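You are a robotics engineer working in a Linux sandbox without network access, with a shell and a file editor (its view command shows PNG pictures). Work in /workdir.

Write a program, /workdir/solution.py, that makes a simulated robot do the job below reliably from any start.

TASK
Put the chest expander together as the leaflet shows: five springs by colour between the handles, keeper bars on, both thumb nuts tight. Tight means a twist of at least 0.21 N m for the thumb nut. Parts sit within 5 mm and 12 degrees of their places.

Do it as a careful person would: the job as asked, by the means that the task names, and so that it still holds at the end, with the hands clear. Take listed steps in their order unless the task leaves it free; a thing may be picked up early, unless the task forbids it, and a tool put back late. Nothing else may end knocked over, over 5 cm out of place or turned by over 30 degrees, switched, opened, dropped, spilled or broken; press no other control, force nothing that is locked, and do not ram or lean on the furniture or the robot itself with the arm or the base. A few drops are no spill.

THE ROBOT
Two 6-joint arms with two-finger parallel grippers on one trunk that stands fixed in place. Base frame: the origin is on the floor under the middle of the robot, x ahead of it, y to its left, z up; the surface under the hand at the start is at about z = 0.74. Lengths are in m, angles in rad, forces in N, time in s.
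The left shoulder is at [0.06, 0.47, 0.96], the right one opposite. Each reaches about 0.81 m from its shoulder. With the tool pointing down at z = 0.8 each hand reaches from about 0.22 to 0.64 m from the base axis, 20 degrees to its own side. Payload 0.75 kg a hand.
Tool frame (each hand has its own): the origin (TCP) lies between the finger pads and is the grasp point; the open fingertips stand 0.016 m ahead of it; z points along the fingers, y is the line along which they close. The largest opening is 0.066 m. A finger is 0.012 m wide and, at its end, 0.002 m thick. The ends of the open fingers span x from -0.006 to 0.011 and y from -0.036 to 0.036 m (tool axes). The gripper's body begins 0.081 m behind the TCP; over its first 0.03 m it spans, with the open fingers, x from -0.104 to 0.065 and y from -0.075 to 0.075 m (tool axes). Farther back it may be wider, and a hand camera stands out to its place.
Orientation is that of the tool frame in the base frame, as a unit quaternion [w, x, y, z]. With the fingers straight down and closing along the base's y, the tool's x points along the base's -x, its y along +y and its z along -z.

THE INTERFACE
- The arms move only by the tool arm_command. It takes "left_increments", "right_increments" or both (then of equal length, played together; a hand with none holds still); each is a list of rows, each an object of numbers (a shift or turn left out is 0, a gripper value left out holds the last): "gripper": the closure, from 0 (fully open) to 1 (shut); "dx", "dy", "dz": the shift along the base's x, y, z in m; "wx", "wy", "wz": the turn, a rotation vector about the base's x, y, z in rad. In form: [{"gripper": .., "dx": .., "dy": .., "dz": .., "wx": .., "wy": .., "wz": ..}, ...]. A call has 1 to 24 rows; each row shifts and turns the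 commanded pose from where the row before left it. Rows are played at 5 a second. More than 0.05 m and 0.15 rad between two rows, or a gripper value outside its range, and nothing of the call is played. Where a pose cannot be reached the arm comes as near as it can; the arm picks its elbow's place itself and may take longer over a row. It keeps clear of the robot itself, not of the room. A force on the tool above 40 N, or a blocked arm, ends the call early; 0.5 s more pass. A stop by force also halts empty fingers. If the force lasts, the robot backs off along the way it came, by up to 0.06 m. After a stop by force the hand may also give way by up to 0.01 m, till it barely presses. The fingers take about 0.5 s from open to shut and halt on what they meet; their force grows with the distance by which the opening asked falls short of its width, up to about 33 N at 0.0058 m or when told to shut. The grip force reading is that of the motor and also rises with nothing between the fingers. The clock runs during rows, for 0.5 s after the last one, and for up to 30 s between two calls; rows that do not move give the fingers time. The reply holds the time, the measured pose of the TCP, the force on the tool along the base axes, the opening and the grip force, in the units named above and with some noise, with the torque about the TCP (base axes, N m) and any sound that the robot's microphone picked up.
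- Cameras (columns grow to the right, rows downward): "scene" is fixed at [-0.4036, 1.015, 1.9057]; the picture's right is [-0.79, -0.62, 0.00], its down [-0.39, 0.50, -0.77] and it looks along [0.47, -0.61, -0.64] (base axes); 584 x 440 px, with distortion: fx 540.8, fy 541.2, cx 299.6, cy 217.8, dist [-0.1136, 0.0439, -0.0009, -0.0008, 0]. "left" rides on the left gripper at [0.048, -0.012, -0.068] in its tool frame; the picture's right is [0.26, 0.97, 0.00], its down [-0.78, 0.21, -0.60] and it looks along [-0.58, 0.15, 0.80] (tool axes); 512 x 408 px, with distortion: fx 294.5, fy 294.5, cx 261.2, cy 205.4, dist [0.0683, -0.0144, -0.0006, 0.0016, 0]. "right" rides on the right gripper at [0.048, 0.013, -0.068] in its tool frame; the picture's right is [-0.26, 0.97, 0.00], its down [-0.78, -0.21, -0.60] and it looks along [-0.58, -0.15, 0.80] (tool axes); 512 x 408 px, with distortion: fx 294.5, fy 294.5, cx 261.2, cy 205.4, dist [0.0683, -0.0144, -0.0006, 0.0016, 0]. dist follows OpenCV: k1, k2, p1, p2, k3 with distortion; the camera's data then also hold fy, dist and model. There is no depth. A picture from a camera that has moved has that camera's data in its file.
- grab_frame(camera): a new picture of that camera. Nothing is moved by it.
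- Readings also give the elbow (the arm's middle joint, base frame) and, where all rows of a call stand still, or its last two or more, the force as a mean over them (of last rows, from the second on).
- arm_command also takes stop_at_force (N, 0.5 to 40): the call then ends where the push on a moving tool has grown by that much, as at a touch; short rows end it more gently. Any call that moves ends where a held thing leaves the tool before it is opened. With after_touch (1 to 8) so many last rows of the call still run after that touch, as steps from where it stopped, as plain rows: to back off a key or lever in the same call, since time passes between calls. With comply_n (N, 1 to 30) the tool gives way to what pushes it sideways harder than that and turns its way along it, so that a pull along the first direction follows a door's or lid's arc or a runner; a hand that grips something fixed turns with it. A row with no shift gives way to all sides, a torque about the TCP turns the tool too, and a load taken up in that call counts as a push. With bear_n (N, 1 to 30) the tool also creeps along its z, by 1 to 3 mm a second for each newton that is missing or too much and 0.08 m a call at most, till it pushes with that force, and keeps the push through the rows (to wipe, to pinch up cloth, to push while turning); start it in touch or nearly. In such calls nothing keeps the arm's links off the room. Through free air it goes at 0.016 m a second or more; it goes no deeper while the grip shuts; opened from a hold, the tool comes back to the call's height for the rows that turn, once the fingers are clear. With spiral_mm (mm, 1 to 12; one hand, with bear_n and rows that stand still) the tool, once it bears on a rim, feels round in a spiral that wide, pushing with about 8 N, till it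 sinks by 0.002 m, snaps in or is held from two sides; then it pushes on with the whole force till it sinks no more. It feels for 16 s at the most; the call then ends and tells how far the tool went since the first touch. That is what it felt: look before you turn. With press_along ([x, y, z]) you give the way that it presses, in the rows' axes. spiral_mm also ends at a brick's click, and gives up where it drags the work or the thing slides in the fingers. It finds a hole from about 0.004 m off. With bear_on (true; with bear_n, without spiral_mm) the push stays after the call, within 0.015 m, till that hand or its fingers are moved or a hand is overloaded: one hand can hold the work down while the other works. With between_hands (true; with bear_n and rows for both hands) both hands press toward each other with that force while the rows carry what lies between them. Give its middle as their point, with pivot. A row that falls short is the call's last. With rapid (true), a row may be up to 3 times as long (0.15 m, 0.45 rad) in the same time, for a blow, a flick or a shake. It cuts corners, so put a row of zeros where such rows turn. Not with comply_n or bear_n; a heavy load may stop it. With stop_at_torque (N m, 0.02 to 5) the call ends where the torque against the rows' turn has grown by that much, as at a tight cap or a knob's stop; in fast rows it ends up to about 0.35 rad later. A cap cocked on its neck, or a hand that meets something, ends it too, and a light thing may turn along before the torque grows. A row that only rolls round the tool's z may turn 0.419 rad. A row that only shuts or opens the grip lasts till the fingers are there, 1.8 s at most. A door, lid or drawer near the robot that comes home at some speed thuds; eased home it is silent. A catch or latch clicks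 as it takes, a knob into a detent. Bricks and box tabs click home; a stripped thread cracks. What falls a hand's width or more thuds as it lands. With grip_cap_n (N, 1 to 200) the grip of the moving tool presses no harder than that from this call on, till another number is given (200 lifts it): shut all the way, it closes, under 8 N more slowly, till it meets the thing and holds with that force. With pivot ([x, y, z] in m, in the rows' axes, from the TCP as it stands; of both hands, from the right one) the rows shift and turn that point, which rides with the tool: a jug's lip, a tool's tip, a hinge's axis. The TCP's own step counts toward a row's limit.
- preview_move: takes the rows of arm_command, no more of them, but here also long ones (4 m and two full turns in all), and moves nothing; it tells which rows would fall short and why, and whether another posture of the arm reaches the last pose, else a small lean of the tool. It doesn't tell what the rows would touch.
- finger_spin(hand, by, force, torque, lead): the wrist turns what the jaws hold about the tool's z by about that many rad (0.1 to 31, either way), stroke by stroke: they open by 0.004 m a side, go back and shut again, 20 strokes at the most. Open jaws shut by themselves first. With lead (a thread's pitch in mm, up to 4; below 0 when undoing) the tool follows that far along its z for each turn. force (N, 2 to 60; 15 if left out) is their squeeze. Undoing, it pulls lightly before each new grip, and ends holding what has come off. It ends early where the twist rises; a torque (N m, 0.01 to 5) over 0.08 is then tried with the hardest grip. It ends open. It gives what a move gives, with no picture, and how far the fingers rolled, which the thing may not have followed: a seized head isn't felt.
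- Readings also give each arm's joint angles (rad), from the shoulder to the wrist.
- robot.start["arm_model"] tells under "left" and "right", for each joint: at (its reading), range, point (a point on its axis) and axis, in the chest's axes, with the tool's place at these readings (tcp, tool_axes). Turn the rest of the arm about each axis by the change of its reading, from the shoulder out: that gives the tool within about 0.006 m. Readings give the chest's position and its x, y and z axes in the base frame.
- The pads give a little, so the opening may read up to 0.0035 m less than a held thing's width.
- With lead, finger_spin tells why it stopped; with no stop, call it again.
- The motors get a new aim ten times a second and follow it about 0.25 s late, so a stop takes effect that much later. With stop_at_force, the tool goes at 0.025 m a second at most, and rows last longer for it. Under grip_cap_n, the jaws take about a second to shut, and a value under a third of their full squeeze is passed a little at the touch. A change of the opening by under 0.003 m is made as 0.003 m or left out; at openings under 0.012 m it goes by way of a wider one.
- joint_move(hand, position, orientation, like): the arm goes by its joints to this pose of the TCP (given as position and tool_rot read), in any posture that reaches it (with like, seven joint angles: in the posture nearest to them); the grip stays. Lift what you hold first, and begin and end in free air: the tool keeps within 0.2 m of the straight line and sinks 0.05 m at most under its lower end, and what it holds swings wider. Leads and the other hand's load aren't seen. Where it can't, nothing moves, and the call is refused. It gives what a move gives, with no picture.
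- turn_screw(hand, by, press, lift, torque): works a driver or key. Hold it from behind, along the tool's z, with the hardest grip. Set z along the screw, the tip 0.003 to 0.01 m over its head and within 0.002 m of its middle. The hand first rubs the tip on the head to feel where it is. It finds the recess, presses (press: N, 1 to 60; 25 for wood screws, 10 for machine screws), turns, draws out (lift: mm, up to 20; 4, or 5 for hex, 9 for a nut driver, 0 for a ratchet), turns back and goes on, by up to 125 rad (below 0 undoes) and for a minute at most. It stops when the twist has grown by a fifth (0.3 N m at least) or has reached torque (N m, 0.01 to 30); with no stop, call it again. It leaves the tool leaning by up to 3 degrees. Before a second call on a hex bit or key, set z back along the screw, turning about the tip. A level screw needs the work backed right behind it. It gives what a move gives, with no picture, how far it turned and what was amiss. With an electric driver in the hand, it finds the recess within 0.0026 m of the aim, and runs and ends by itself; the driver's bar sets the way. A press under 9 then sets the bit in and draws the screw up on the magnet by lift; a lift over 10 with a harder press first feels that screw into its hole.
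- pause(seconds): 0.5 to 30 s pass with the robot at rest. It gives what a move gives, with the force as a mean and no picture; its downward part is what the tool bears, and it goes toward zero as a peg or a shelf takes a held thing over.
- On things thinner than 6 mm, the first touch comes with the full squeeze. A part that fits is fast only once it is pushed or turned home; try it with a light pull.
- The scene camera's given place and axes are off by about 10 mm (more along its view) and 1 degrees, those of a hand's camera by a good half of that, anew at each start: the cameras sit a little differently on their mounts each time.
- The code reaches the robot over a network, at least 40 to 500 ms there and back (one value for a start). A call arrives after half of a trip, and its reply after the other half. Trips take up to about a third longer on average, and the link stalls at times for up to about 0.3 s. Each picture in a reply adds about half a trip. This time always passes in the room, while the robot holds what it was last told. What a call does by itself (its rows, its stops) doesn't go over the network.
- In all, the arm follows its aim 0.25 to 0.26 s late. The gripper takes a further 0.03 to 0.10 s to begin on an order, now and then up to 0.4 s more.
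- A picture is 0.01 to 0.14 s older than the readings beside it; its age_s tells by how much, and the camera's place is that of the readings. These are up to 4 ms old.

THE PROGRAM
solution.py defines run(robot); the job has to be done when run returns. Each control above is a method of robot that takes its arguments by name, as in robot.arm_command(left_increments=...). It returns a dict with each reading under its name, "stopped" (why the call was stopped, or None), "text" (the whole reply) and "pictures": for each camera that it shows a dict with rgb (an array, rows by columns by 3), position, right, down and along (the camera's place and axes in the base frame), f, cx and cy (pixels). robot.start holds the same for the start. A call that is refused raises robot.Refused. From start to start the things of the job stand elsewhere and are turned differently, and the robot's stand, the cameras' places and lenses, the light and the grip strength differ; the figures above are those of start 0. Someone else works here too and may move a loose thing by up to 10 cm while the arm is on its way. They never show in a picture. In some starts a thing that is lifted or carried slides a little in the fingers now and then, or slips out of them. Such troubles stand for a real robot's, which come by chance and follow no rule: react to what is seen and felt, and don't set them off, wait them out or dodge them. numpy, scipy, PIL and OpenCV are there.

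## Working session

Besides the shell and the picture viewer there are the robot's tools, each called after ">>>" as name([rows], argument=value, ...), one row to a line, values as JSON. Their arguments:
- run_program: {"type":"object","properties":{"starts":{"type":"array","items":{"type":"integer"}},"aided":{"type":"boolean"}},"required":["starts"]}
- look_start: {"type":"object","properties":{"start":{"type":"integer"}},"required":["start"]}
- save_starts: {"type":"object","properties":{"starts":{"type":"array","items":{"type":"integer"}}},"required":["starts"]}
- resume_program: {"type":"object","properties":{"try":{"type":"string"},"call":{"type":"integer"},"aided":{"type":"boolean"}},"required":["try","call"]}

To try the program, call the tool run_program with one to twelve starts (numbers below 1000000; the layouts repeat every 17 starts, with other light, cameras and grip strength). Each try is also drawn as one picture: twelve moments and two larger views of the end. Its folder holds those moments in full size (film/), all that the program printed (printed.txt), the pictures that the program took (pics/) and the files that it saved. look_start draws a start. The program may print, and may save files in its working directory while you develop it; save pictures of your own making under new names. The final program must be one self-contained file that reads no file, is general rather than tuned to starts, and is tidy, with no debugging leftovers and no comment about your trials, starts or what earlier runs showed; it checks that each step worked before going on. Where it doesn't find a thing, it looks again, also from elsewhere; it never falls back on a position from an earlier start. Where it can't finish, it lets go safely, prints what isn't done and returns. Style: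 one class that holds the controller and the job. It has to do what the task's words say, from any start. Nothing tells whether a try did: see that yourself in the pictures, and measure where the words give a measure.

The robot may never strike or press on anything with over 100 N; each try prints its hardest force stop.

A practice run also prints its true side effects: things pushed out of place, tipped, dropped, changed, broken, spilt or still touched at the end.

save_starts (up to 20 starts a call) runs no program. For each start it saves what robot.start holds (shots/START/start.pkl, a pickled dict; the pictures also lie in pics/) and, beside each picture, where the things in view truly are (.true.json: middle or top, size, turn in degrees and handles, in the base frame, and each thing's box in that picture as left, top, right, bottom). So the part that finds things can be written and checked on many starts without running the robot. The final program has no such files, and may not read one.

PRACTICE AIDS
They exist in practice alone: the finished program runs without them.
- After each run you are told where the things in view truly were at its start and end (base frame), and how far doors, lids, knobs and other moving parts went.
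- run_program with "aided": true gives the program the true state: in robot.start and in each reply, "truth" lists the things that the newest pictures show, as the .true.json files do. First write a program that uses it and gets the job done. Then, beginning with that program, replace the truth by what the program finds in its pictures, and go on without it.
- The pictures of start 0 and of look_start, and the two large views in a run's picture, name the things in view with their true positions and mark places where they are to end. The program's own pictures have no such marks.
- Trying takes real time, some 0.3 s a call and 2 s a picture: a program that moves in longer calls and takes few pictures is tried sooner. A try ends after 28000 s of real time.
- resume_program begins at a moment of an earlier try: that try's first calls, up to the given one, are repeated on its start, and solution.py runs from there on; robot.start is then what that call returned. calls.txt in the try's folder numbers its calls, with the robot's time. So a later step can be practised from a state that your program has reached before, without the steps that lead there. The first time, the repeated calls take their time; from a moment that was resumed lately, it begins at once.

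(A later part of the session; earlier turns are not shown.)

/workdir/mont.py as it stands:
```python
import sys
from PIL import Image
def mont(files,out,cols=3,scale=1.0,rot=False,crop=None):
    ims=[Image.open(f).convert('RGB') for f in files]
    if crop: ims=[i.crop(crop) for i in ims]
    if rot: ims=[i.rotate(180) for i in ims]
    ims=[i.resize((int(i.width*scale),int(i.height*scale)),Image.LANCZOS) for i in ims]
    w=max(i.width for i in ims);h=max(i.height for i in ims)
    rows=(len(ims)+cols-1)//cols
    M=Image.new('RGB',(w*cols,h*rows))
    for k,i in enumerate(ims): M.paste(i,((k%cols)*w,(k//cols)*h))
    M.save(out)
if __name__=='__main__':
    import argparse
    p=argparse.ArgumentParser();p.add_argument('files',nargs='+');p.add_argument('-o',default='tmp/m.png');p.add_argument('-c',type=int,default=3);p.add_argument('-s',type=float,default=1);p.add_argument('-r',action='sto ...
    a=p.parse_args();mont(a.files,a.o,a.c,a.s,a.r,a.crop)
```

>>> run_program(starts=[221,223,224,225,227,229,230,231,232,233,235,236])

```text
start 221: the program ran to its end; ended at 1995 s after 1258 calls; force stops 0; side effects: none; picture: runs/028_start221/film.png
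truly, at the start (base frame, m): expander handle middle [0.5, 0.074, 0.756], turned -95.0 degrees; expander handle middle [0.44, 0.247, 0.764], turned 82.0 degrees; yellow expander spring middle [0.476, -0.382, 0.759], turned -8.0 degrees; blue expander spring middle [0.482, -0.341, 0.759], turned -8.0 degrees; red expander spring middle [0.458, -0.507, 0.759], turned -8.0 degrees; blue expander spring middle [0.464, -0.465, 0.759], turned -8.0 degrees; yellow expander spring middle [0.47, -0.424, 0.759], turned -8.0 degrees; keeper bar middle [0.548, 0.274, 0.752], turned -4.0 degrees; keeper bar middle [0.603, 0.271, 0.752], turned -4.0 degrees; thumb nut middle [0.394, 0.358, 0.755], turned -94.0 degrees; thumb nut middle [0.475, 0.368, 0.755], turned -136.0 degrees; expander spring board middle [0.47, -0.424, 0.749], turned -98.0 degrees; expander parts board middle [0.488, 0.279, 0.744], turned -94.0 degrees
truly, at the end (base frame, m): expander handle middle [0.374, 0.091, 0.757], turned -91.0 degrees; expander handle middle [0.368, -0.235, 0.756], turned 89.0 degrees; yellow expander spring middle [0.427, -0.075, 0.751], turned 89.0 degrees; blue expander spring middle [0.4, -0.074, 0.751], turned 89.0 degrees; red expander spring middle [0.371, -0.074, 0.751], turned 89.0 degrees; blue expander spring middle [0.343, -0.074, 0.751], turned 89.0 degrees; yellow expander spring middle [0.315, -0.073, 0.751], turned 89.0 degrees; keeper bar middle [0.369, -0.193, 0.757], turned 89.0 degrees; keeper bar middle [0.373, 0.047, 0.757], turned 88.0 degrees; thumb nut middle [0.369, -0.192, 0.769], turned 158.0 degrees; thumb nut middle [0.373, 0.048, 0.769], turned 138.0 degrees; expander spring board middle [0.47, -0.424, 0.749], turned -98.0 degrees; expander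 parts board middle [0.488, 0.279, 0.744], turned -94.0 degrees
UNDONE [] t 1995 wall 3595

start 223: the program ran to its end; ended at 809 s after 573 calls; force stops 2, the hardest at 43 N; side effects: exp board1 is still touched; exp spring3 is still touched; picture: runs/028_start223/film.png
truly, at the start (base frame, m): expander handle middle [0.535, 0.179, 0.756], turned -81.0 degrees; expander handle middle [0.485, 0.354, 0.764], turned 91.0 degrees; yellow expander spring middle [0.513, -0.278, 0.759], turned 7.0 degrees; blue expander spring middle [0.509, -0.236, 0.759], turned 7.0 degrees; red expander spring middle [0.528, -0.403, 0.759], turned 7.0 degrees; blue expander spring middle [0.523, -0.362, 0.759], turned 7.0 degrees; yellow expander spring middle [0.518, -0.32, 0.759], turned 7.0 degrees; keeper bar middle [0.605, 0.39, 0.752], turned 1.0 degrees; keeper bar middle [0.66, 0.391, 0.752], turned 1.0 degrees; thumb nut middle [0.444, 0.461, 0.755], turned -89.0 degrees; thumb nut middle [0.519, 0.461, 0.755], turned -89.0 degrees
truly, at the end (base frame, m): expander handle middle [0.394, 0.203, 0.756], turned -99.0 degrees; expander handle middle [0.391, -0.123, 0.756], turned 98.0 degrees; yellow expander spring middle [0.485, -0.208, 0.754], turned 58.0 degrees; blue expander spring middle [0.473, -0.176, 0.753], turned 48.0 degrees; red expander spring middle [0.385, 0.04, 0.751], turned 90.0 degrees; blue expander spring middle [0.516, -0.381, 0.765], turned 11.0 degrees; yellow expander spring middle [0.493, -0.226, 0.755], turned 58.0 degrees; keeper bar middle [0.485, -0.487, 0.744], turned -89.0 degrees; keeper bar middle [0.473, 0.542, 0.744], turned 90.0 degrees; thumb nut middle [0.602, -0.462, 0.747], turned 159.0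 degrees; thumb nut middle [0.519, 0.461, 0.755], turned -89.0 degrees; expander spring board middle [0.52, -0.32, 0.749], turned -83.0 degrees; expander parts board middle [0.545, 0.39, 0.744], turned -89.0 degrees
UNDONE ['spring 2 (blue spring)', 'spring 4 (blue spring)', 'spring 1 (yellow spring)', 'spring 5 (yellow spring)', 'the left keeper bar', 'the right keeper bar', 'putting on the left thumb nut', 'running down the left thumb nut', 'tightening the left thumb nut', 'putting on the right thumb nut', 'running down the right thumb nut', 'tightening the right thumb nut'] t 809 wall 593

start 224: the program ran to its end; ended at 1793 s after 1194 calls; force stops 0; side effects: none; picture: runs/028_start224/film.png
truly, at the start (base frame, m): expander handle middle [0.464, 0.078, 0.756], turned -83.0 degrees; expander handle middle [0.365, 0.246, 0.764], turned 89.0 degrees; yellow expander spring middle [0.461, -0.386, 0.759], turned -4.0 degrees; blue expander spring middle [0.464, -0.344, 0.759], turned -4.0 degrees; red expander spring middle [0.469, -0.531, 0.755], turned 171.0 degrees; blue expander spring middle [0.455, -0.47, 0.759], turned -4.0 degrees; yellow expander spring middle [0.458, -0.428, 0.759], turned -4.0 degrees; keeper bar middle [0.485, 0.279, 0.752], turned -1.0 degrees; keeper bar middle [0.54, 0.279, 0.752], turned -1.0 degrees; thumb nut middle [0.326, 0.353, 0.755], turned -91.0 degrees; thumb nut middle [0.401, 0.352, 0.755], turned -91.0 degrees; expander spring board middle [0.458, -0.428, 0.749], turned -94.0 degrees; expander parts board middle [0.425, 0.28, 0.744], turned -91.0 degrees
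truly, at the end (base frame, m): expander handle middle [0.331, 0.086, 0.756], turned -91.0 degrees; expander handle middle [0.329, -0.24, 0.756], turned 89.0 degrees; yellow expander spring middle [0.386, -0.079, 0.751], turned 90.0 degrees; blue expander spring middle [0.302, -0.078, 0.751], turned 90.0 degrees; red expander spring middle [0.33, -0.078, 0.751], turned -90.0 degrees; blue expander spring middle [0.358, -0.079, 0.751], turned 90.0 degrees; yellow expander spring middle [0.274, -0.078, 0.751], turned 90.0 degrees; keeper bar middle [0.329, -0.197, 0.757], turned 89.0 degrees; keeper bar middle [0.33, 0.042, 0.757], turned 89.0 degrees; thumb nut middle [0.33, -0.197, 0.769], turned -141.0 degrees; thumb nut middle [0.331, 0.043, 0.769], turned -145.0 degrees; expander spring board middle [0.458, -0.428, 0.749], turned -94.0 degrees; expander parts board middle [0.425, 0.28, 0.744], turned -91.0 degrees
UNDONE [] t 1793 wall 3186

start 225: the program ran to its end; ended at 1739 s after 1194 calls; force stops 0; side effects: none; picture: runs/028_start225/film.png
truly, at the start (base frame, m): expander handle middle [0.496, 0.242, 0.756], turned -86.0 degrees; expander handle middle [0.423, 0.403, 0.764], turned 90.0 degrees; yellow expander spring middle [0.481, -0.214, 0.759], turned -9.0 degrees; blue expander spring middle [0.487, -0.172, 0.759], turned -9.0 degrees; red expander spring middle [0.462, -0.338, 0.759], turned -9.0 degrees; blue expander spring middle [0.468, -0.297, 0.759], turned -9.0 degrees; yellow expander spring middle [0.474, -0.255, 0.759], turned -9.0 degrees; keeper bar middle [0.544, 0.437, 0.752], turned 0.0 degrees; keeper bar middle [0.599, 0.437, 0.752], turned 0.0 degrees; thumb nut middle [0.384, 0.51, 0.755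], turned -90.0 degrees; thumb nut middle [0.44, 0.512, 0.755], turned 123.0 degrees; expander parts board middle [0.484, 0.438, 0.744], turned -90.0 degrees; expander spring board middle [0.474, -0.255, 0.749], turned -99.0 degrees
truly, at the end (base frame, m): expander handle middle [0.369, 0.255, 0.757], turned -91.0 degrees; expander handle middle [0.363, -0.07, 0.756], turned 89.0 degrees; yellow expander spring middle [0.422, 0.09, 0.751], turned 89.0 degrees; blue expander spring middle [0.394, 0.09, 0.751], turned 89.0 degrees; red expander spring middle [0.366, 0.091, 0.751], turned 89.0 degrees; blue expander spring middle [0.338, 0.091, 0.751], turned 89.0 degrees; yellow expander spring middle [0.31, 0.092, 0.751], turned 89.0 degrees; keeper bar middle [0.364, -0.028, 0.757], turned 89.0 degrees; keeper bar middle [0.368, 0.212, 0.757], turned 89.0 degrees; thumb nut middle [0.363, -0.027, 0.769], turned -172.0 degrees; thumb nut middle [0.368, 0.212, 0.769], turned 59.0 degrees; expander parts board middle [0.484, 0.438, 0.744], turned -90.0 degrees; expander spring board middle [0.474, -0.255, 0.749], turned -99.0 degrees
UNDONE [] t 1738 wall 3229

start 227: the program ran to its end; ended at 2036 s after 1422 calls; force stops 0; side effects: none; picture: runs/028_start227/film.png
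truly, at the start (base frame, m): expander handle middle [0.568, 0.187, 0.756], turned -92.0 degrees; expander handle middle [0.529, 0.347, 0.764], turned 90.0 degrees; yellow expander spring middle [0.56, -0.267, 0.759], turned 7.0 degrees; blue expander spring middle [0.555, -0.226, 0.759], turned 7.0 degrees; red expander spring middle [0.574, -0.393, 0.759], turned 7.0 degrees; blue expander spring middle [0.57, -0.351, 0.759], turned 7.0 degrees; yellow expander spring middle [0.565, -0.309, 0.759], turned 7.0 degrees; keeper bar middle [0.649, 0.382, 0.752], turned 0.0 degrees; keeper bar middle [0.704, 0.382, 0.752], turned 0.0 degrees; thumb nut middle [0.574, 0.457, 0.755], turned -94.0 degrees; expander spring board middle [0.565, -0.309, 0.749], turned -83.0 degrees; expander parts board middle [0.589, 0.382, 0.744], turned -90.0 degrees
truly, at the end (base frame, m): expander handle middle [0.461, 0.19, 0.756], turned -92.0 degrees; expander handle middle [0.451, -0.136, 0.756], turned 89.0 degrees; yellow expander spring middle [0.512, 0.026, 0.751], turned 88.0 degrees; blue expander spring middle [0.484, 0.026, 0.751], turned 89.0 degrees; red expander spring middle [0.456, 0.025, 0.751], turned 88.0 degrees; blue expander spring middle [0.428, 0.026, 0.751], turned 88.0 degrees; yellow expander spring middle [0.4, 0.027, 0.751], turned 88.0 degrees; keeper bar middle [0.452, -0.094, 0.757], turned -91.0 degrees; keeper bar middle [0.46, 0.147, 0.757], turned 88.0 degrees; thumb nut middle [0.452, -0.093, 0.769], turned 165.0 degrees; thumb nut middle [0.46, 0.147, 0.769], turned -152.0 degrees; expander parts board middle [0.589, 0.382, 0.744], turned -90.0 degrees; expander spring board middle [0.565, -0.309, 0.749], turned -83.0 degrees
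UNDONE [] t 2036 wall 3433

start 229: the program ran to its end; ended at 1754 s after 1183 calls; force stops 0; side effects: none; picture: runs/028_start229/film.png
truly, at the start (base frame, m): expander handle middle [0.532, 0.216, 0.756], turned -57.0 degrees; expander handle middle [0.447, 0.396, 0.764], turned 113.0 degrees; yellow expander spring middle [0.554, -0.237, 0.759], turned 9.0 degrees; blue expander spring middle [0.547, -0.195, 0.759], turned 9.0 degrees; red expander spring middle [0.573, -0.361, 0.759], turned 9.0 degrees; blue expander spring middle [0.567, -0.32, 0.759], turned 9.0 degrees; yellow expander spring middle [0.56, -0.278, 0.759], turned 9.0 degrees; keeper bar middle [0.59, 0.43, 0.752], turned 0.0 degrees; keeper bar middle [0.645, 0.43, 0.752], turned 0.0 degrees; thumb nut middle [0.43, 0.519, 0.755], turned 127.0 degrees; thumb nut middle [0.505, 0.502, 0.755], turned -90.0 degrees; expander parts board middle [0.53, 0.43, 0.744], turned -90.0 degrees
truly, at the end (base frame, m): expander handle middle [0.409, 0.227, 0.757], turned -92.0 degrees; expander handle middle [0.397, -0.098, 0.756], turned 87.0 degrees; yellow expander spring middle [0.46, 0.061, 0.751], turned 88.0 degrees; blue expander spring middle [0.432, 0.062, 0.751], turned 88.0 degrees; red expander spring middle [0.403, 0.063, 0.751], turned 88.0 degrees; blue expander spring middle [0.375, 0.064, 0.751], turned 88.0 degrees; yellow expander spring middle [0.348, 0.065, 0.751], turned 88.0 degrees; keeper bar middle [0.399, -0.056, 0.757], turned -93.0 degrees; keeper bar middle [0.408, 0.184, 0.757], turned 87.0 degrees; thumb nut middle [0.399, -0.055, 0.769], turned 39.0 degrees; thumb nut middle [0.408, 0.184, 0.769], turned -150.0 degrees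; expander parts board middle [0.53, 0.43, 0.744], turned -90.0 degrees; expander spring board middle [0.56, -0.278, 0.749], turned -81.0 degrees
UNDONE [] t 1754 wall 3179

start 230: the program ran to its end; ended at 1688 s after 1108 calls; force stops 0; side effects: none; picture: runs/028_start230/film.png
truly, at the start (base frame, m): expander handle middle [0.489, 0.065, 0.756], turned -89.0 degrees; expander handle middle [0.412, 0.246, 0.764], turned 89.0 degrees; yellow expander spring middle [0.469, -0.375, 0.759], turned -5.0 degrees; blue expander spring middle [0.473, -0.333, 0.759], turned -5.0 degrees; red expander spring middle [0.457, -0.5, 0.759], turned -5.0 degrees; blue expander spring middle [0.461, -0.459, 0.759], turned -5.0 degrees; yellow expander spring middle [0.465, -0.417, 0.759], turned -5.0 degrees; keeper bar middle [0.532, 0.28, 0.752], turned -1.0 degrees; keeper bar middle [0.587, 0.279, 0.752], turned -1.0 degrees; thumb nut middle [0.373, 0.353, 0.755], turned -91.0 degrees; thumb nut middle [0.448, 0.352, 0.755], turned -91.0 degrees; expander spring board middle [0.465, -0.417, 0.749], turned -95.0 degrees; expander parts board middle [0.472, 0.28, 0.744], turned -91.0 degrees
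truly, at the end (base frame, m): expander handle middle [0.355, 0.099, 0.757], turned -90.0 degrees; expander handle middle [0.355, -0.227, 0.756], turned 90.0 degrees; yellow expander spring middle [0.411, -0.066, 0.751], turned 90.0 degrees; blue expander spring middle [0.383, -0.066, 0.751], turned 90.0 degrees; red expander spring middle [0.355, -0.066, 0.751], turned 90.0 degrees; blue expander spring middle [0.327, -0.066, 0.751], turned 90.0 degrees; yellow expander spring middle [0.299, -0.066, 0.751], turned 90.0 degrees; keeper bar middle [0.355, -0.185, 0.757], turned 90.0 degrees; keeper bar middle [0.355, 0.055, 0.757], turned 90.0 degrees; thumb nut middle [0.355, -0.184, 0.769], turned 164.0 degrees; thumb nut middle [0.355, 0.056, 0.769], turned -145.0 degrees; expander spring board middle [0.465, -0.417, 0.749], turned -95.0 degrees; expander parts board middle [0.472, 0.28, 0.744], turned -91.0 degrees
UNDONE [] t 1688 wall 3100

start 231: the program ran to its end; ended at 938 s after 722 calls; force stops 0; side effects: none; picture: runs/028_start231/film.png
truly, at the start (base frame, m): expander handle middle [0.49, 0.227, 0.756], turned -83.0 degrees; expander handle middle [0.465, 0.4, 0.764], turned 95.0 degrees; yellow expander spring middle [0.541, -0.232, 0.759], turned -17.0 degrees; blue expander spring middle [0.554, -0.192, 0.759], turned -17.0 degrees; red expander spring middle [0.505, -0.353, 0.759], turned -17.0 degrees; blue expander spring middle [0.517, -0.313, 0.759], turned -17.0 degrees; yellow expander spring middle [0.529, -0.273, 0.759], turned -17.0 degrees; keeper bar middle [0.581, 0.446, 0.752], turned 5.0 degrees; keeper bar middle [0.636, 0.451, 0.752], turned 5.0 degrees; thumb nut middle [0.415, 0.502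, 0.755], turned -85.0 degrees; thumb nut middle [0.484, 0.519, 0.755], turned 35.0 degrees; expander parts board middle [0.522, 0.44, 0.744], turned -85.0 degrees
truly, at the end (base frame, m): expander handle middle [0.408, 0.26, 0.756], turned -90.0 degrees; expander handle middle [0.408, -0.066, 0.756], turned 90.0 degrees; yellow expander spring middle [0.351, 0.096, 0.751], turned 90.0 degrees; blue expander spring middle [0.435, 0.097, 0.751], turned 90.0 degrees; red expander spring middle [0.408, 0.097, 0.751], turned 90.0 degrees; blue expander spring middle [0.38, 0.097, 0.751], turned 90.0 degrees; yellow expander spring middle [0.465, 0.097, 0.751], turned 90.0 degrees; keeper bar middle [0.481, -0.437, 0.744], turned -89.0 degrees; keeper bar middle [0.515, 0.327, 0.757], turned -85.0 degrees; thumb nut middle [0.597, -0.46, 0.747], turned 156.0 degrees; thumb nut middle [0.484, 0.519, 0.755], turned 35.0 degrees; expander parts board middle [0.522, 0.44, 0.744], turned -85.0 degrees; expander spring board middle [0.529, -0.273, 0.749], turned -107.0 degrees
UNDONE ['fetching the left keeper bar', 'the left keeper bar', 'the right keeper bar', 'putting on the left thumb nut', 'running down the left thumb nut', 'tightening the left thumb nut', 'putting on the right thumb nut', 'running down the right thumb nut', 'tightening the right thumb nut'] t 938 wall 752

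start 232: the program ran to its end; ended at 1588 s after 1225 calls; force stops 0; side effects: none; picture: runs/028_start232/film.png
truly, at the start (base frame, m): expander handle middle [0.572, 0.19, 0.756], turned -96.0 degrees; expander handle middle [0.545, 0.359, 0.764], turned 4.0 degrees; yellow expander spring middle [0.64, -0.273, 0.759], turned 1.0 degrees; blue expander spring middle [0.639, -0.231, 0.759], turned 1.0 degrees; red expander spring middle [0.643, -0.399, 0.759], turned 1.0 degrees; blue expander spring middle [0.642, -0.357, 0.759], turned 1.0 degrees; yellow expander spring middle [0.641, -0.315, 0.759], turned 1.0 degrees; keeper bar middle [0.647, 0.399, 0.752], turned 3.0 degrees; keeper bar middle [0.702, 0.402, 0.752], turned 3.0 degrees; thumb nut middle [0.483, 0.462, 0.755], turned -87.0 degrees; thumb nut middle [0.558, 0.466, 0.755], turned -87.0 degrees
truly, at the end (base frame, m): expander handle middle [0.457, 0.193, 0.756], turned -90.0 degrees; expander handle middle [0.458, -0.132, 0.756], turned 90.0 degrees; yellow expander spring middle [0.513, 0.03, 0.751], turned 90.0 degrees; blue expander spring middle [0.485, 0.03, 0.751], turned 90.0 degrees; red expander spring middle [0.457, 0.029, 0.751], turned 90.0 degrees; blue expander spring middle [0.43, 0.029, 0.751], turned 90.0 degrees; yellow expander spring middle [0.401, 0.029, 0.751], turned 90.0 degrees; keeper bar middle [0.457, -0.09, 0.757], turned -90.0 degrees; keeper bar middle [0.456, 0.15, 0.757], turned -91.0 degrees; thumb nut middle [0.458, -0.089, 0.769], turned 149.0 degrees; thumb nut middle [0.457, 0.15, 0.769], turned -140.0 degrees; expander parts board middle [0.587, 0.396, 0.744], turned -87.0 degrees; expander spring board middle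 [0.641, -0.315, 0.749], turned -89.0 degrees
UNDONE [] t 1588 wall 2914

start 233: the program ran to its end; ended at 1873 s after 1126 calls; force stops 0; side effects: none; picture: runs/028_start233/film.png
truly, at the start (base frame, m): expander handle middle [0.415, 0.074, 0.756], turned -81.0 degrees; expander handle middle [0.376, 0.237, 0.764], turned -1.0 degrees; yellow expander spring middle [0.437, -0.373, 0.759], turned -15.0 degrees; blue expander spring middle [0.448, -0.333, 0.759], turned -15.0 degrees; red expander spring middle [0.394, -0.506, 0.759], turned 165.0 degrees; blue expander spring middle [0.415, -0.454, 0.759], turned -15.0 degrees; yellow expander spring middle [0.426, -0.414, 0.759], turned -15.0 degrees; keeper bar middle [0.499, 0.276, 0.752], turned 0.0 degrees; keeper bar middle [0.554, 0.276, 0.752], turned 0.0 degrees; thumb nut middle [0.338, 0.346, 0.755], turned -90.0 degrees; thumb nut middle [0.413, 0.347, 0.755], turned -90.0 degrees; expander parts board middle [0.439, 0.275, 0.744], turned -90.0 degrees; expander spring board middle [0.426, -0.414, 0.749], turned -105.0 degrees
truly, at the end (base frame, m): expander handle middle [0.414, 0.105, 0.757], turned -90.0 degrees; expander handle middle [0.415, -0.221, 0.756], turned 90.0 degrees; yellow expander spring middle [0.471, -0.059, 0.751], turned 90.0 degrees; blue expander spring middle [0.443, -0.059, 0.751], turned 90.0 degrees; red expander spring middle [0.414, -0.06, 0.751], turned -90.0 degrees; blue expander spring middle [0.386, -0.06, 0.751], turned 90.0 degrees; yellow expander spring middle [0.358, -0.06, 0.751], turned 90.0 degrees; keeper bar middle [0.415, -0.179, 0.757], turned -90.0 degrees; keeper bar middle [0.413, 0.062, 0.757], turned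 90.0 degrees; thumb nut middle [0.414, -0.178, 0.769], turned -176.0 degrees; thumb nut middle [0.414, 0.062, 0.769], turned -146.0 degrees; expander spring board middle [0.426, -0.414, 0.749], turned -105.0 degrees; expander parts board middle [0.439, 0.275, 0.744], turned -90.0 degrees
UNDONE [] t 1873 wall 3277

start 235: the program ran to its end; ended at 1907 s after 1175 calls; force stops 0; side effects: none; picture: runs/028_start235/film.png
truly, at the start (base frame, m): expander handle middle [0.492, 0.221, 0.756], turned -148.0 degrees; expander handle middle [0.42, 0.395, 0.764], turned 90.0 degrees; yellow expander spring middle [0.488, -0.23, 0.759], turned -13.0 degrees; blue expander spring middle [0.498, -0.189, 0.759], turned -13.0 degrees; red expander spring middle [0.458, -0.353, 0.759], turned -13.0 degrees; blue expander spring middle [0.468, -0.312, 0.759], turned -13.0 degrees; yellow expander spring middle [0.478, -0.271, 0.759], turned -13.0 degrees; keeper bar middle [0.54, 0.43, 0.752], turned 0.0 degrees; keeper bar middle [0.604, 0.44, 0.752], turned -158.0 degrees; thumb nut middle [0.38, 0.502, 0.755], turned -90.0 degrees; thumb nut middle [0.455, 0.502, 0.755], turned -90.0 degrees; expander spring board middle [0.478, -0.271, 0.749], turned -103.0 degrees; expander parts board middle [0.48, 0.43, 0.744], turned -90.0 degrees
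truly, at the end (base frame, m): expander handle middle [0.367, 0.254, 0.757], turned -91.0 degrees; expander handle middle [0.359, -0.072, 0.756], turned 89.0 degrees; yellow expander spring middle [0.419, 0.089, 0.751], turned 89.0 degrees; blue expander spring middle [0.391, 0.089, 0.751], turned 88.0 degrees; red expander spring middle [0.363, 0.09, 0.751], turned 89.0 degrees; blue expander spring middle [0.335, 0.09, 0.751], turned 89.0 degrees; yellow expander spring middle [0.307, 0.091, 0.751], turned 89.0 degrees; keeper bar middle [0.359, -0.029, 0.757], turned 89.0 degrees; keeper bar middle [0.366, 0.211, 0.757], turned -92.0 degrees; thumb nut middle [0.36, -0.029, 0.769], turned -79.0 degrees; thumb nut middle [0.366, 0.211, 0.769], turned -145.0 degrees; expander parts board middle [0.48, 0.43, 0.744], turned -90.0 degrees; expander spring board middle [0.478, -0.271, 0.749], turned -103.0 degrees
UNDONE [] t 1906 wall 3202

start 236: the program ran to its end; ended at 1896 s after 1345 calls; force stops 0; side effects: none; picture: runs/028_start236/film.png
truly, at the start (base frame, m): expander handle middle [0.435, 0.221, 0.756], turned -93.0 degrees; expander handle middle [0.428, 0.405, 0.764], turned 86.0 degrees; yellow expander spring middle [0.494, -0.234, 0.759], turned -20.0 degrees; blue expander spring middle [0.508, -0.195, 0.759], turned -20.0 degrees; red expander spring middle [0.452, -0.353, 0.759], turned -20.0 degrees; blue expander spring middle [0.466, -0.314, 0.759], turned -20.0 degrees; yellow expander spring middle [0.48, -0.274, 0.759], turned -20.0 degrees; keeper bar middle [0.55, 0.432, 0.752], turned -4.0 degrees; keeper bar middle [0.605, 0.428, 0.752], turned -4.0 degrees; thumb nut middle [0.395, 0.514, 0.755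], turned -94.0 degrees; thumb nut middle [0.47, 0.509, 0.755], turned -94.0 degrees; expander parts board middle [0.49, 0.435, 0.744], turned -94.0 degrees; expander spring board middle [0.48, -0.274, 0.749], turned -110.0 degrees
truly, at the end (base frame, m): expander handle middle [0.377, 0.254, 0.757], turned -92.0 degrees; expander handle middle [0.362, -0.071, 0.756], turned 87.0 degrees; yellow expander spring middle [0.313, 0.092, 0.751], turned 87.0 degrees; blue expander spring middle [0.397, 0.088, 0.751], turned 87.0 degrees; red expander spring middle [0.369, 0.09, 0.751], turned 87.0 degrees; blue expander spring middle [0.341, 0.091, 0.751], turned 87.0 degrees; yellow expander spring middle [0.425, 0.087, 0.751], turned 87.0 degrees; keeper bar middle [0.363, -0.029, 0.757], turned 87.0 degrees; keeper bar middle [0.376, 0.211, 0.757], turned -92.0 degrees; thumb nut middle [0.364, -0.028, 0.769], turned -163.0 degrees; thumb nut middle [0.375, 0.211, 0.769], turned -149.0 degrees; expander parts board middle [0.49, 0.435, 0.744], turned -94.0 degrees; expander spring board middle [0.48, -0.274, 0.749], turned -110.0 degrees
UNDONE [] t 1896 wall 3412
```

```bash
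cd /workdir; for r in runs/028_start*; do echo "== $r"; grep -n "Trouble\|STOP\|SOUND" $r/log.txt | grep -v "torque grew" | cut -c1-150; done
```

```text
== runs/028_start221
22:Trouble: it is not where it was
390:Trouble: the expander is out of square
== runs/028_start223
21:Trouble: it has been moved
52:  STOP 149 stopped in row 4 (right hand): the held thing left the tool; the commanded pose is now the measured one
53:Trouble: stopped in row 4 (right hand): the held thing left the tool; the commanded pose is now the measured one
98:  STOP 276 stopped in row 4 (left hand): the held thing left the tool; the commanded pose is now the measured one
99:Trouble: stopped in row 4 (left hand): the held thing left the tool; the commanded pose is now the measured one
119:Trouble: the fingers do not get to it
125:Trouble: the fingers do not get to it
132:Trouble: the fingers do not get to it
138:Trouble: the fingers do not get to it
144:Trouble: the fingers do not get to it
217:Trouble: the handles have shifted
220:Trouble: the right hand cannot reach [ 0.43 -0.41  0.81]
225:  STOP 565 stopped in row 4 (right hand): the force on the tool passed its limit at 43 N (the readings are from after the stop); the commanded pos
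226:Trouble: stopped in row 4 (right hand): the force on the tool passed its limit at 43 N (the readings are from after the stop); the commanded pose 
231:  STOP 571 stopped in row 4 (right hand): the force on the tool passed its limit at 40 N (the readings are from after the stop); the commanded pos
232:Trouble: stopped in row 4 (right hand): the force on the tool passed its limit at 40 N (the readings are from after the stop); the commanded pose 
235:Trouble: the right hand cannot reach [ 0.42 -0.4   0.84]
238:Trouble: the right hand cannot reach [ 0.42 -0.4   0.84]
241:Trouble: the right hand cannot reach [ 0.42 -0.4   0.84]
244:Trouble: the right hand cannot reach [ 0.42 -0.4   0.84]
247:Trouble: the right hand cannot reach [ 0.42 -0.4   0.84]
250:Trouble: the right hand cannot reach [ 0.42 -0.4   0.84]
251:Trouble: the right hand cannot reach [ 0.42 -0.4   0.84]
252:Trouble: the right hand cannot reach [ 0.42 -0.4   0.84]
253:Trouble: the right hand cannot reach [ 0.42 -0.4   0.84]
== runs/028_start224
22:Trouble: it is not where it was
291:Trouble: it does not lie on its pegs
299:Trouble: a spring is off its pegs
== runs/028_start225
46:Trouble: it is not where it was
== runs/028_start227
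152:Trouble: a blue spring cannot be made out
176:Trouble: the handles have shifted
319:  STOP 718 stopped in row 4 (left hand): the held thing left the tool; the commanded pose is now the measured one
320:Trouble: stopped in row 4 (left hand): the held thing left the tool; the commanded pose is now the measured one
353:Trouble: it does not lie on its pegs
397:  STOP 873 stopped in row 4 (left hand): the held thing left the tool; the commanded pose is now the measured one
398:Trouble: stopped in row 4 (left hand): the held thing left the tool; the commanded pose is now the measured one
== runs/028_start229
== runs/028_start230
== runs/028_start231
48:Trouble: it is not where it was
196:  STOP 497 stopped in row 4 (right hand): the held thing left the tool; the commanded pose is now the measured one
197:Trouble: stopped in row 4 (right hand): the held thing left the tool; the commanded pose is now the measured one
289:  STOP 671 stopped in row 6 (left hand): the held thing left the tool; the commanded pose is now the measured one
290:Trouble: stopped in row 6 (left hand): the held thing left the tool; the commanded pose is now the measured one
298:Trouble: a keeper bar is out of reach
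305:Trouble: a keeper bar is out of reach
309:Trouble: a keeper bar is out of reach
313:Trouble: a keeper bar is out of reach
320:Trouble: a keeper bar is out of reach
324:Trouble: a keeper bar is out of reach
328:Trouble: a keeper bar is out of reach
337:Trouble: a keeper bar is out of reach
341:Trouble: a keeper bar is out of reach
== runs/028_start232
34:Trouble: it has been moved
287:Trouble: it does not lie on its pegs
== runs/028_start233
== runs/028_start235
21:Trouble: it is not where it was
88:Trouble: it is not where it was
260:Trouble: the fingers do not get to it
295:Trouble: it does not lie on its pegs
== runs/028_start236
289:Trouble: it is not where it was
436:Trouble: the expander is out of square
```

```bash
cd /workdir; grep -v "^MARK\|^STEP" runs/028_start223/log.txt | sed -n '95,260p' | cut -c1-190
```

```text
314 lies keeper bar [ 0.4 -1.9 -0.   0.   0.   0.4]
Next: fetching the right keeper bar
   L318 r ok ha76/0/1 *ke100/2/1
   L321 r ok ha73/0/2 *ke98/0/1
Trouble: the fingers do not get to it
Next: fetching the right keeper bar
   L332 r ok ha73/0/1 *ke100/0/1
   L335 r ok ha78/0/2 *ke100/0/3
Trouble: the fingers do not get to it
   L347 l ok da79/0/0 ha93/0/2 *ke98/n/0
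Next: fetching the right keeper bar
   L351 r ok ha78/0/0 *ke99/2/2
   L354 r ok ha75/0/1 *ke95/0/4
Trouble: the fingers do not get to it
Next: fetching the right keeper bar
   L365 r ok ha78/0/1 *ke100/1/2
   L368 r ok ha77/0/0 *ke94/2/1
Trouble: the fingers do not get to it
Next: fetching the right keeper bar
   L378 r ok ha77/0/1 *ke98/0/2
   L381 r ok ha79/0/1 *ke83/2/2
Trouble: the fingers do not get to it
   L396 l ok da76/0/1 ha93/0/1 ha91/0/2 *ke98/n/0
Next: fetching the right keeper bar
   L400 r ok ha78/0/0 *ke100/2/2
   L403 r ok ha80/0/2 *ke99/0/2
411 gripped keeper bar 19.1 [-3.9  2.5 -2.8  0.9 -0.  -0.5]
   L418 r ok re80/0/3 *ke87/2/5
418 held keeper bar 19.1 [ 2.2 -2.4  3.5 -0.  -0.4 -0.9]
420 laid keeper bar [ 0.2  1.9  3.2  0.5 -0.1 -0. ] [-5.6, -1.4, 2.3]
   L426 r ok re91/0/1 bl100/0/0 *ke100/0/2
426 lies keeper bar [-0.3  1.5 -0.1  0.  -0.1  0.4]
Next: fetching the right thumb nut
426 stopover thumb nut left [416.   0. 740.   0.   0. -60.] 0.17 0
   L429 l ok ke93/0/1 th94/0/2 *th89/0/1
   L432 l ok ke85/0/2 th92/0/1 *th84/0/1
436 gripped thumb nut 27.0 [-0.2  0.1 -0.5 -0.  -0.3  0.2]
   L443 l ok ha92/0/1 *th97/0/2
443 held thumb nut 26.6 [ 1.7 -0.1  0.3 -0.1  1.  -0.4]
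445 laid thumb nut [ 0.9 -0.1  3.3  0.3  1.   0.5] [-1.5, 4.2, 2.9]
   L451 l ok ha89/0/1 *th94/0/1
451 lies thumb nut [ 2.3 -0.4  0.1 -0.   0.   0.5]
Next: fetching the right thumb nut
   L456 r ok ha83/0/4 ha75/0/3 *th91/1/2
   L459 r ok ha82/0/3 *th83/0/2
466 gripped thumb nut 25.2 [-0.7 -5.4 -2.5 -0.3 -0.7  0. ]
   L473 r ok *th94/2/4
473 held thumb nut 25.2 [ 0.5 -2.4 -0.7 -0.3  1.4  0.1]
477 laid thumb nut [-1.3  1.8  5.3 -1.2  0.4  0. ] [-4.3, 0.1, 8.3]
   L483 r ok re94/0/1 bl92/0/1 *th85/0/1
483 lies thumb nut [-1.6  0.7  0.  -0.  -0.   0. ]
Next: spring 3 (red spring)
   L486 r ok *re85/1/3 bl83/0/3 ye78/0/3 ke87/0/2 th97/0/1
   L489 r ok *re82/0/3 bl90/0/3 ye83/0/1 ke89/0/1 th95/0/0
493 gripped red spring 13.0 [ 0.1  0.9 -0.9 -0.2  0.1  0.2]
   L499 r ok *ha84/0/2 ha72/0/3 *re85/0/5
499 held red spring 13.0 [ 0.  -1.7 -1.   0.3  1.4 -0.7]
   L501 l ok *ha71/0/1 *ha90/0/2 *re68/0/2
501 high red spring [ 1.9 -3.3 73.7 -0.1 -3.5 64.6] [-0.  -1.5 -1.1  0.7  1.5 -0.8]
   L504 r ok *ha91/0/2 ha74/0/1 *re86/0/1
504 held red spring 13.0 [-0.  -1.6 -1.   1.1  1.4 -0.8]
   L506 l ok *ha68/0/1 *ha87/0/1 *re73/1/2
506 over red spring [-1.6 -0.7 40.3 -2.2 -0.7 43.8] [ 0.1 -2.  -1.   0.6  0.6 -0.9]
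   L515 r ok *ha89/0/1 ha79/0/1 *re81/0/1
515 held red spring 13.0 [ 0.  -2.  -0.8  0.7  0.7 -0.9]
   L517 l ok *ha70/0/1 *ha88/0/2 *re76/0/2
517 hover red spring [ 0.1  1.5 25.2 -0.4  1.5 24.8] [-0.  -2.  -0.7  0.7  0.8 -1. ]
528 lowered red spring [-0.2  0.9 18.5  0.3  0.9 20. ] [5.1, 6.1, -0.1]
529 lowered red spring [-0.6 -1.1 10.7 -0.6 -1.1  9.7] [-11.3, -13.0, 1.8]
530 lowered red spring [-0.4 -0.3  2.4 -0.2 -0.3  2.1] [-7.5, -8.9, 3.3]
   L532 r ok *ha92/0/2 *re87/0/0
532 held red spring 13.0 [-0.1 -2.1 -0.6  0.4  1.  -1. ]
   L534 l ok *ha65/0/2 *ha87/0/1 *re76/0/2
534 down red spring [-0.2 -0.5  1.1 -0.3 -0.5  1.3] [-0.  -2.  -0.4  0.7  0.6 -1.2]
   L540 r ok *ha88/0/2 *ha73/0/1 *re86/0/1
540 sits red spring [-0.4 -0.3 -0.3 -1.9 -0.1  0. ] True 1.5
Next: spring 2 (blue spring)
   L543 r ok *bl86/0/4 ye86/1/2 ye75/0/3 ke85/0/1 th97/0/1
   L546 r ok *bl83/0/3 ye90/0/1 ye82/0/1 ke98/0/1 th93/0/1
552 gripped blue spring 12.2 [ 0.5 -0.7  0.   0.2  0.2  0.4]
   L557 r ok *ha83/3/3 *bl85/3/5
557 held blue spring 11.5 [-6.9 -0.3 -5.2  4.3 18.1 -0.3]
   L559 l ok *ha67/0/1 *ha88/3/2 *bl81/0/4
559 high blue spring [ 34.5  -6.7  89.3  39.1 -26.   -4.5] [-6.6 -0.7 -4.2  5.1 22.2  0.8]
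Trouble: the handles have shifted
Trouble: the right hand cannot reach [ 0.43 -0.41  0.81]
   L563 r FAIL *bl-- ke97/0/2
563 held blue spring 10.4 [-6.6 -0.7 -4.2  5.1 22.2  0.8]
  STOP 565 stopped in row 4 (right hand): the force on the tool passed its limit at 43 N (the readings are from after the stop); the commanded pose is now the measured one
Trouble: stopped in row 4 (right hand): the force on the tool passed its limit at 43 N (the readings are from after the stop); the commanded pose is now the measured one
   L569 r ok *bl82/3/3 ke88/0/2
569 held blue spring 10.4 [ -9.9  -0.4 -13.8   6.6  28.9  -0.1]
  STOP 571 stopped in row 4 (right hand): the force on the tool passed its limit at 40 N (the readings are from after the stop); the commanded pose is now the measured one
Trouble: stopped in row 4 (right hand): the force on the tool passed its limit at 40 N (the readings are from after the stop); the commanded pose is now the measured one
Trouble: the right hand cannot reach [ 0.42 -0.4   0.84]
Trouble: the right hand cannot reach [ 0.42 -0.4   0.84]
Trouble: the right hand cannot reach [ 0.42 -0.4   0.84]
Trouble: the right hand cannot reach [ 0.42 -0.4   0.84]
Trouble: the right hand cannot reach [ 0.42 -0.4   0.84]
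Trouble: the right hand cannot reach [ 0.42 -0.4   0.84]
Trouble: the right hand cannot reach [ 0.42 -0.4   0.84]
Trouble: the right hand cannot reach [ 0.42 -0.4   0.84]
Trouble: the right hand cannot reach [ 0.42 -0.4   0.84]
Not done: spring 2 (blue spring), spring 4 (blue spring), spring 1 (yellow spring), spring 5 (yellow spring), the left keeper bar, the right keeper bar, putting on the left thumb nut, runnin
```

```bash
cd /workdir; grep -v "^MARK\|^STEP" runs/028_start231/log.txt | tail -52 | cut -c1-170; for r in runs/02[2478]_start*; do grep -H "held .* spring" $r/log.txt | tr -d '[]' | awk '{p=$(NF-1); if (p>3.5||p<-3.5) print}' | head -3; done | cut -c1-140
```

```text
634 lowered yellow spring [1.6 0.7 5.7 1.4 0.7 4.3] [4.6, 5.0, 0.2]
635 lowered yellow spring [1.6 0.7 5.7 1.4 0.7 4.3] [1.3, 1.8, 0.5]
636 lowered yellow spring [1.7 0.1 3.6 1.  0.1 2.3] [6.3, 7.3, -0.5]
   L638 r ok *ha84/0/2 ha80/0/0 re89/0/1 bl88/0/1 *ye90/0/1
638 held yellow spring 12.8 [-0.4  0.2 -1.3  0.5  0.8  0. ]
   L640 l ok *ha75/0/0 *ha87/0/1 re78/0/0 bl83/0/0 bl79/0/1 ye86/0/0 *ye84/0/1
640 down yellow spring [ 2.  -0.3  2.5  0.8 -0.3  2.4] [-0.4  0.2 -1.3  0.6  0.7 -0.1]
   L646 r ok *ha75/0/0 *ha76/0/0 re75/0/1 bl81/0/1 ye86/0/0 *ye88/0/2
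646 sits yellow spring [  0.6  -1.4   0.   -0.4   0.6 179.9] True 0.4
Next: the left keeper bar
   L649 l ok *ha74/0/0 *ha88/0/1 *re79/0/0 *bl85/0/0 *bl79/0/1 *ye87/0/0 *ye77/0/2
   L653 r ok *ha86/0/1 *ha71/0/0 *re67/0/1 *bl85/0/0 *bl80/0/1 *ye85/0/1 *ye79/0/0
653 inspected keeper bar [np.True_, np.True_, np.True_, np.True_, np.True_]
   L656 l ok *ke98/0/2
   L659 l ok *ke92/2/2
667 gripped keeper bar 19.0 [ 0.   0.6  0.  -0.3  0.1  0. ]
  STOP 671 stopped in row 6 (left hand): the held thing left the tool; the commanded pose is now the measured one
Trouble: stopped in row 6 (left hand): the held thing left the tool; the commanded pose is now the measured one
   L679 l FAIL pa91/0/1 ha92/0/1 *ke--
   L681 l FAIL pa94/0/1 ha91/0/1 *ke--
   L684 l FAIL pa96/0/1 ha90/0/2 bl97/0/1 ye92/0/1 *ke--
   L687 l ok pa97/0/1 *ke69/n/0 th96/0/0
Next: fetching the left keeper bar
Trouble: a keeper bar is out of reach
   L690 l FAIL *ke--
   L693 l FAIL *ke--
   L696 l ok pa97/0/0 *ke71/n/0 th93/0/0
Next: fetching the left keeper bar
Trouble: a keeper bar is out of reach
Next: fetching the left keeper bar
Trouble: a keeper bar is out of reach
Next: fetching the left keeper bar
Trouble: a keeper bar is out of reach
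   L699 l FAIL *ke--
   L702 l FAIL *ke--
   L705 l ok pa97/0/0 *ke72/n/0 th90/0/0
Next: fetching the left keeper bar
Trouble: a keeper bar is out of reach
Next: fetching the left keeper bar
Trouble: a keeper bar is out of reach
Next: fetching the left keeper bar
Trouble: a keeper bar is out of reach
   L708 l FAIL *ke--
   L711 l FAIL *ke--
   L714 l FAIL pa97/0/0 *ke-- th95/0/0
   L717 l FAIL pa99/0/1 *ke-- th95/0/1
   L720 l ok pa90/0/1 ha90/0/2 re85/0/2 bl89/0/1 bl74/0/0 ye94/0/0 ye84/0/1 *ke71/n/0
Next: fetching the left keeper bar
Trouble: a keeper bar is out of reach
Next: fetching the left keeper bar
Trouble: a keeper bar is out of reach
Not done: fetching the left keeper bar, the left keeper bar, the right keeper bar, putting on the left thumb nut, running down the left thumb nut, tightening the left thu
runs/022_start1/log.txt:472 held yellow spring 13.0  0.6  0.3 -0.7  1.3  4.6 -0.3
runs/022_start1/log.txt:479 held yellow spring 13.0  0.6  0.3 -0.7  1.3  4.7 -0.3
runs/022_start1/log.txt:489 held yellow spring 13.0  0.6  0.3 -0.8  1.2  5.  -0.2
runs/022_start10/log.txt:288 held red spring 12.6 -1.   2.8  0.9  9.6 10.5 -3.6
runs/022_start10/log.txt:296 held red spring 12.6 -1.8  3.1  1.3 10.7 12.9 -4.8
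runs/022_start10/log.txt:534 held yellow spring 12.8 -1.1  0.3 -1.3  1.1  3.9 -0.2
runs/022_start5/log.txt:368 held blue spring 12.5 -2.4 -2.4  3.  -9.1  8.   1.2
runs/022_start5/log.txt:375 held blue spring 12.5  -2.4  -2.7   2.7 -11.4   8.2   1.4
runs/022_start5/log.txt:516 held blue spring 12.7 -0.7 -0.3 -1.4 -1.1  3.7  0.1
runs/022_start8/log.txt:359 held red spring 12.7 -1.4  0.2 -0.6  1.5  3.6  0.1
runs/022_start8/log.txt:365 held red spring 12.7 -1.4  0.2 -0.6  1.4  3.7  0.1
runs/022_start8/log.txt:372 held red spring 12.7 -1.5  0.1 -0.6  1.1  4.   0.1
runs/022_start9/log.txt:400 held blue spring 13.0 -0.9  0.6  1.   3.   4.7  0.4
runs/022_start9/log.txt:408 held blue spring 13.0 -1.   0.6  1.1  3.   4.8  0.4
runs/022_start9/log.txt:417 held blue spring 13.0 -1.   0.7  1.1  3.4  5.1  0.2
runs/024_start15/log.txt:424 held yellow spring 12.9 -1.2  0.1  0.4  0.8  7.1  0.2
runs/024_start15/log.txt:432 held yellow spring 12.9 -1.1  0.2  0.2  1.   7.2  0.2
runs/024_start15/log.txt:438 held yellow spring 12.9 -1.1  0.2 -0.1  1.   7.4  0.2
runs/024_start17/log.txt:375 held blue spring 12.6  0.4  2.4  0.2 10.   3.6 -1.6
runs/024_start17/log.txt:381 held blue spring 12.6  0.5  2.5  0.1 10.4  3.6 -1.8
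runs/024_start19/log.txt:296 held red spring 13.0 -0.9  0.4 -1.5  0.2  5.  -1.1
runs/024_start19/log.txt:307 held red spring 13.0 -1.1 -0.3 -1.1 -1.3  6.8 -0.1
runs/024_start19/log.txt:313 held red spring 13.0 -1.1 -0.4 -1.2 -1.9  7.  -0. 
runs/024_start21/log.txt:475 held yellow spring 12.7 -0.8  0.8 -1.7  3.4  3.6 -0.2
runs/024_start21/log.txt:491 held yellow spring 12.7 -1.1  1.1 -1.6  4.5  4.9 -0.6
runs/024_start23/log.txt:421 held blue spring 12.8 -1.4 -0.2 -0.7 -0.   6.7 -0.1
runs/024_start23/log.txt:426 held blue spring 12.8 -1.4 -0.5 -0.8 -1.5  6.9  0. 
runs/024_start23/log.txt:433 held blue spring 12.8 -1.4 -0.7 -0.8 -2.1  7.1  0.1
runs/024_start26/log.txt:343 held red spring 12.8 -1.2  0.9 -1.   3.5  5.9  0.2
runs/024_start26/log.txt:351 held red spring 12.8 -1.   1.1 -0.9  4.4  5.9  0.3
runs/027_start206/log.txt:460 held blue spring 13.0 -1.7 -0.4  0.3 -0.9  4.2  0. 
runs/027_start206/log.txt:469 held blue spring 13.0 -1.8 -0.3  0.2 -0.9  4.3  0. 
runs/027_start206/log.txt:481 held blue spring 13.0 -1.8 -0.3  0.2 -0.7  4.6  0.1
runs/027_start207/log.txt:354 held blue spring 13.0 -1.  -0.2 -1.  -0.4  4.9 -0. 
runs/027_start207/log.txt:360 held blue spring 13.0 -0.9 -0.2 -0.9 -0.5  5.1 -0. 
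runs/027_start207/log.txt:366 held blue spring 13.0 -1.  -0.3 -1.  -1.   5.4  0.1
runs/027_start216/log.txt:468 held yellow spring 13.0 -1.6 -0.5 -1.1 -1.6  4.  -0.3
runs/027_start216/log.txt:476 held yellow spring 13.0 -1.9 -0.8 -0.4 -2.3  6.   0.2
runs/027_start216/log.txt:489 held yellow spring 13.0 -2.1 -0.9 -0.4 -3.1  6.8  0.4
runs/028_start223/log.txt:557 held blue spring 11.5 -6.9 -0.3 -5.2  4.3 18.1 -0.3
runs/028_start223/log.txt:563 held blue spring 10.4 -6.6 -0.7 -4.2  5.1 22.2  0.8
runs/028_start223/log.txt:569 held blue spring 10.4  -9.9  -0.4 -13.8   6.6  28.9  -0.1
runs/028_start227/log.txt:429 held blue spring 12.8  -5.2  -3.5   3.6 -12.1  17.6   2.4
runs/028_start227/log.txt:436 held blue spring 12.8  -5.   -3.4   4.3 -13.   19.8   2.4
runs/028_start227/log.txt:443 held blue spring 12.8  -4.9  -3.4   4.2 -13.2  19.9   2.5
runs/028_start229/log.txt:370 held blue spring 12.8  -3.2  -2.5   0.7 -10.3  15.8   1.3
runs/028_start229/log.txt:375 held blue spring 12.8  -3.2  -2.3   0.9 -10.   15.7   1.1
runs/028_start229/log.txt:381 held blue spring 12.8 -3.3 -2.3  1.1 -9.7 15.7  1.1
runs/028_start230/log.txt:467 held yellow spring 12.8 -0.2  0.7 -1.7  2.4  4.3  0.1
runs/028_start230/log.txt:473 held yellow spring 12.8 -0.2  0.7 -1.5  2.6  4.8  0.2
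runs/028_start231/log.txt:403 held red spring 12.8  0.1  0.3 -0.1  1.2  4.2  0.2
runs/028_start231/log.txt:411 held red spring 12.8  0.1  0.3 -0.1  1.3  4.   0.1
runs/028_start231/log.txt:428 held red spring 12.8  0.   0.4 -0.1  1.4  4.4  0. 
runs/028_start235/log.txt:455 held yellow spring 12.9 -1.2  0.4 -0.5  1.5  6.   0.4
runs/028_start235/log.txt:460 held yellow spring 12.9 -1.1  0.6 -0.8  2.3  6.2  0.3
runs/028_start235/log.txt:466 held yellow spring 12.9 -1.1  0.7 -0.8  2.7  6.2  0.2
```

```bash
cd /workdir; ls runs/028_start231/L06[5-9]*.jpg runs/028_start231/L07*.jpg; python3 mont.py $(ls runs/028_start231/L06[6-9]*.jpg | head -6) -c 3 -s 1
```

```text
runs/028_start231/L0653.jpg
runs/028_start231/L0656.jpg
runs/028_start231/L0659.jpg
runs/028_start231/L0679.jpg
runs/028_start231/L0681.jpg
runs/028_start231/L0684.jpg
runs/028_start231/L0687.jpg
runs/028_start231/L0690.jpg
runs/028_start231/L0693.jpg
runs/028_start231/L0696.jpg
runs/028_start231/L0699.jpg
runs/028_start231/L0702.jpg
runs/028_start231/L0705.jpg
runs/028_start231/L0708.jpg
runs/028_start231/L0711.jpg
runs/028_start231/L0714.jpg
runs/028_start231/L0717.jpg
runs/028_start231/L0720.jpg
```

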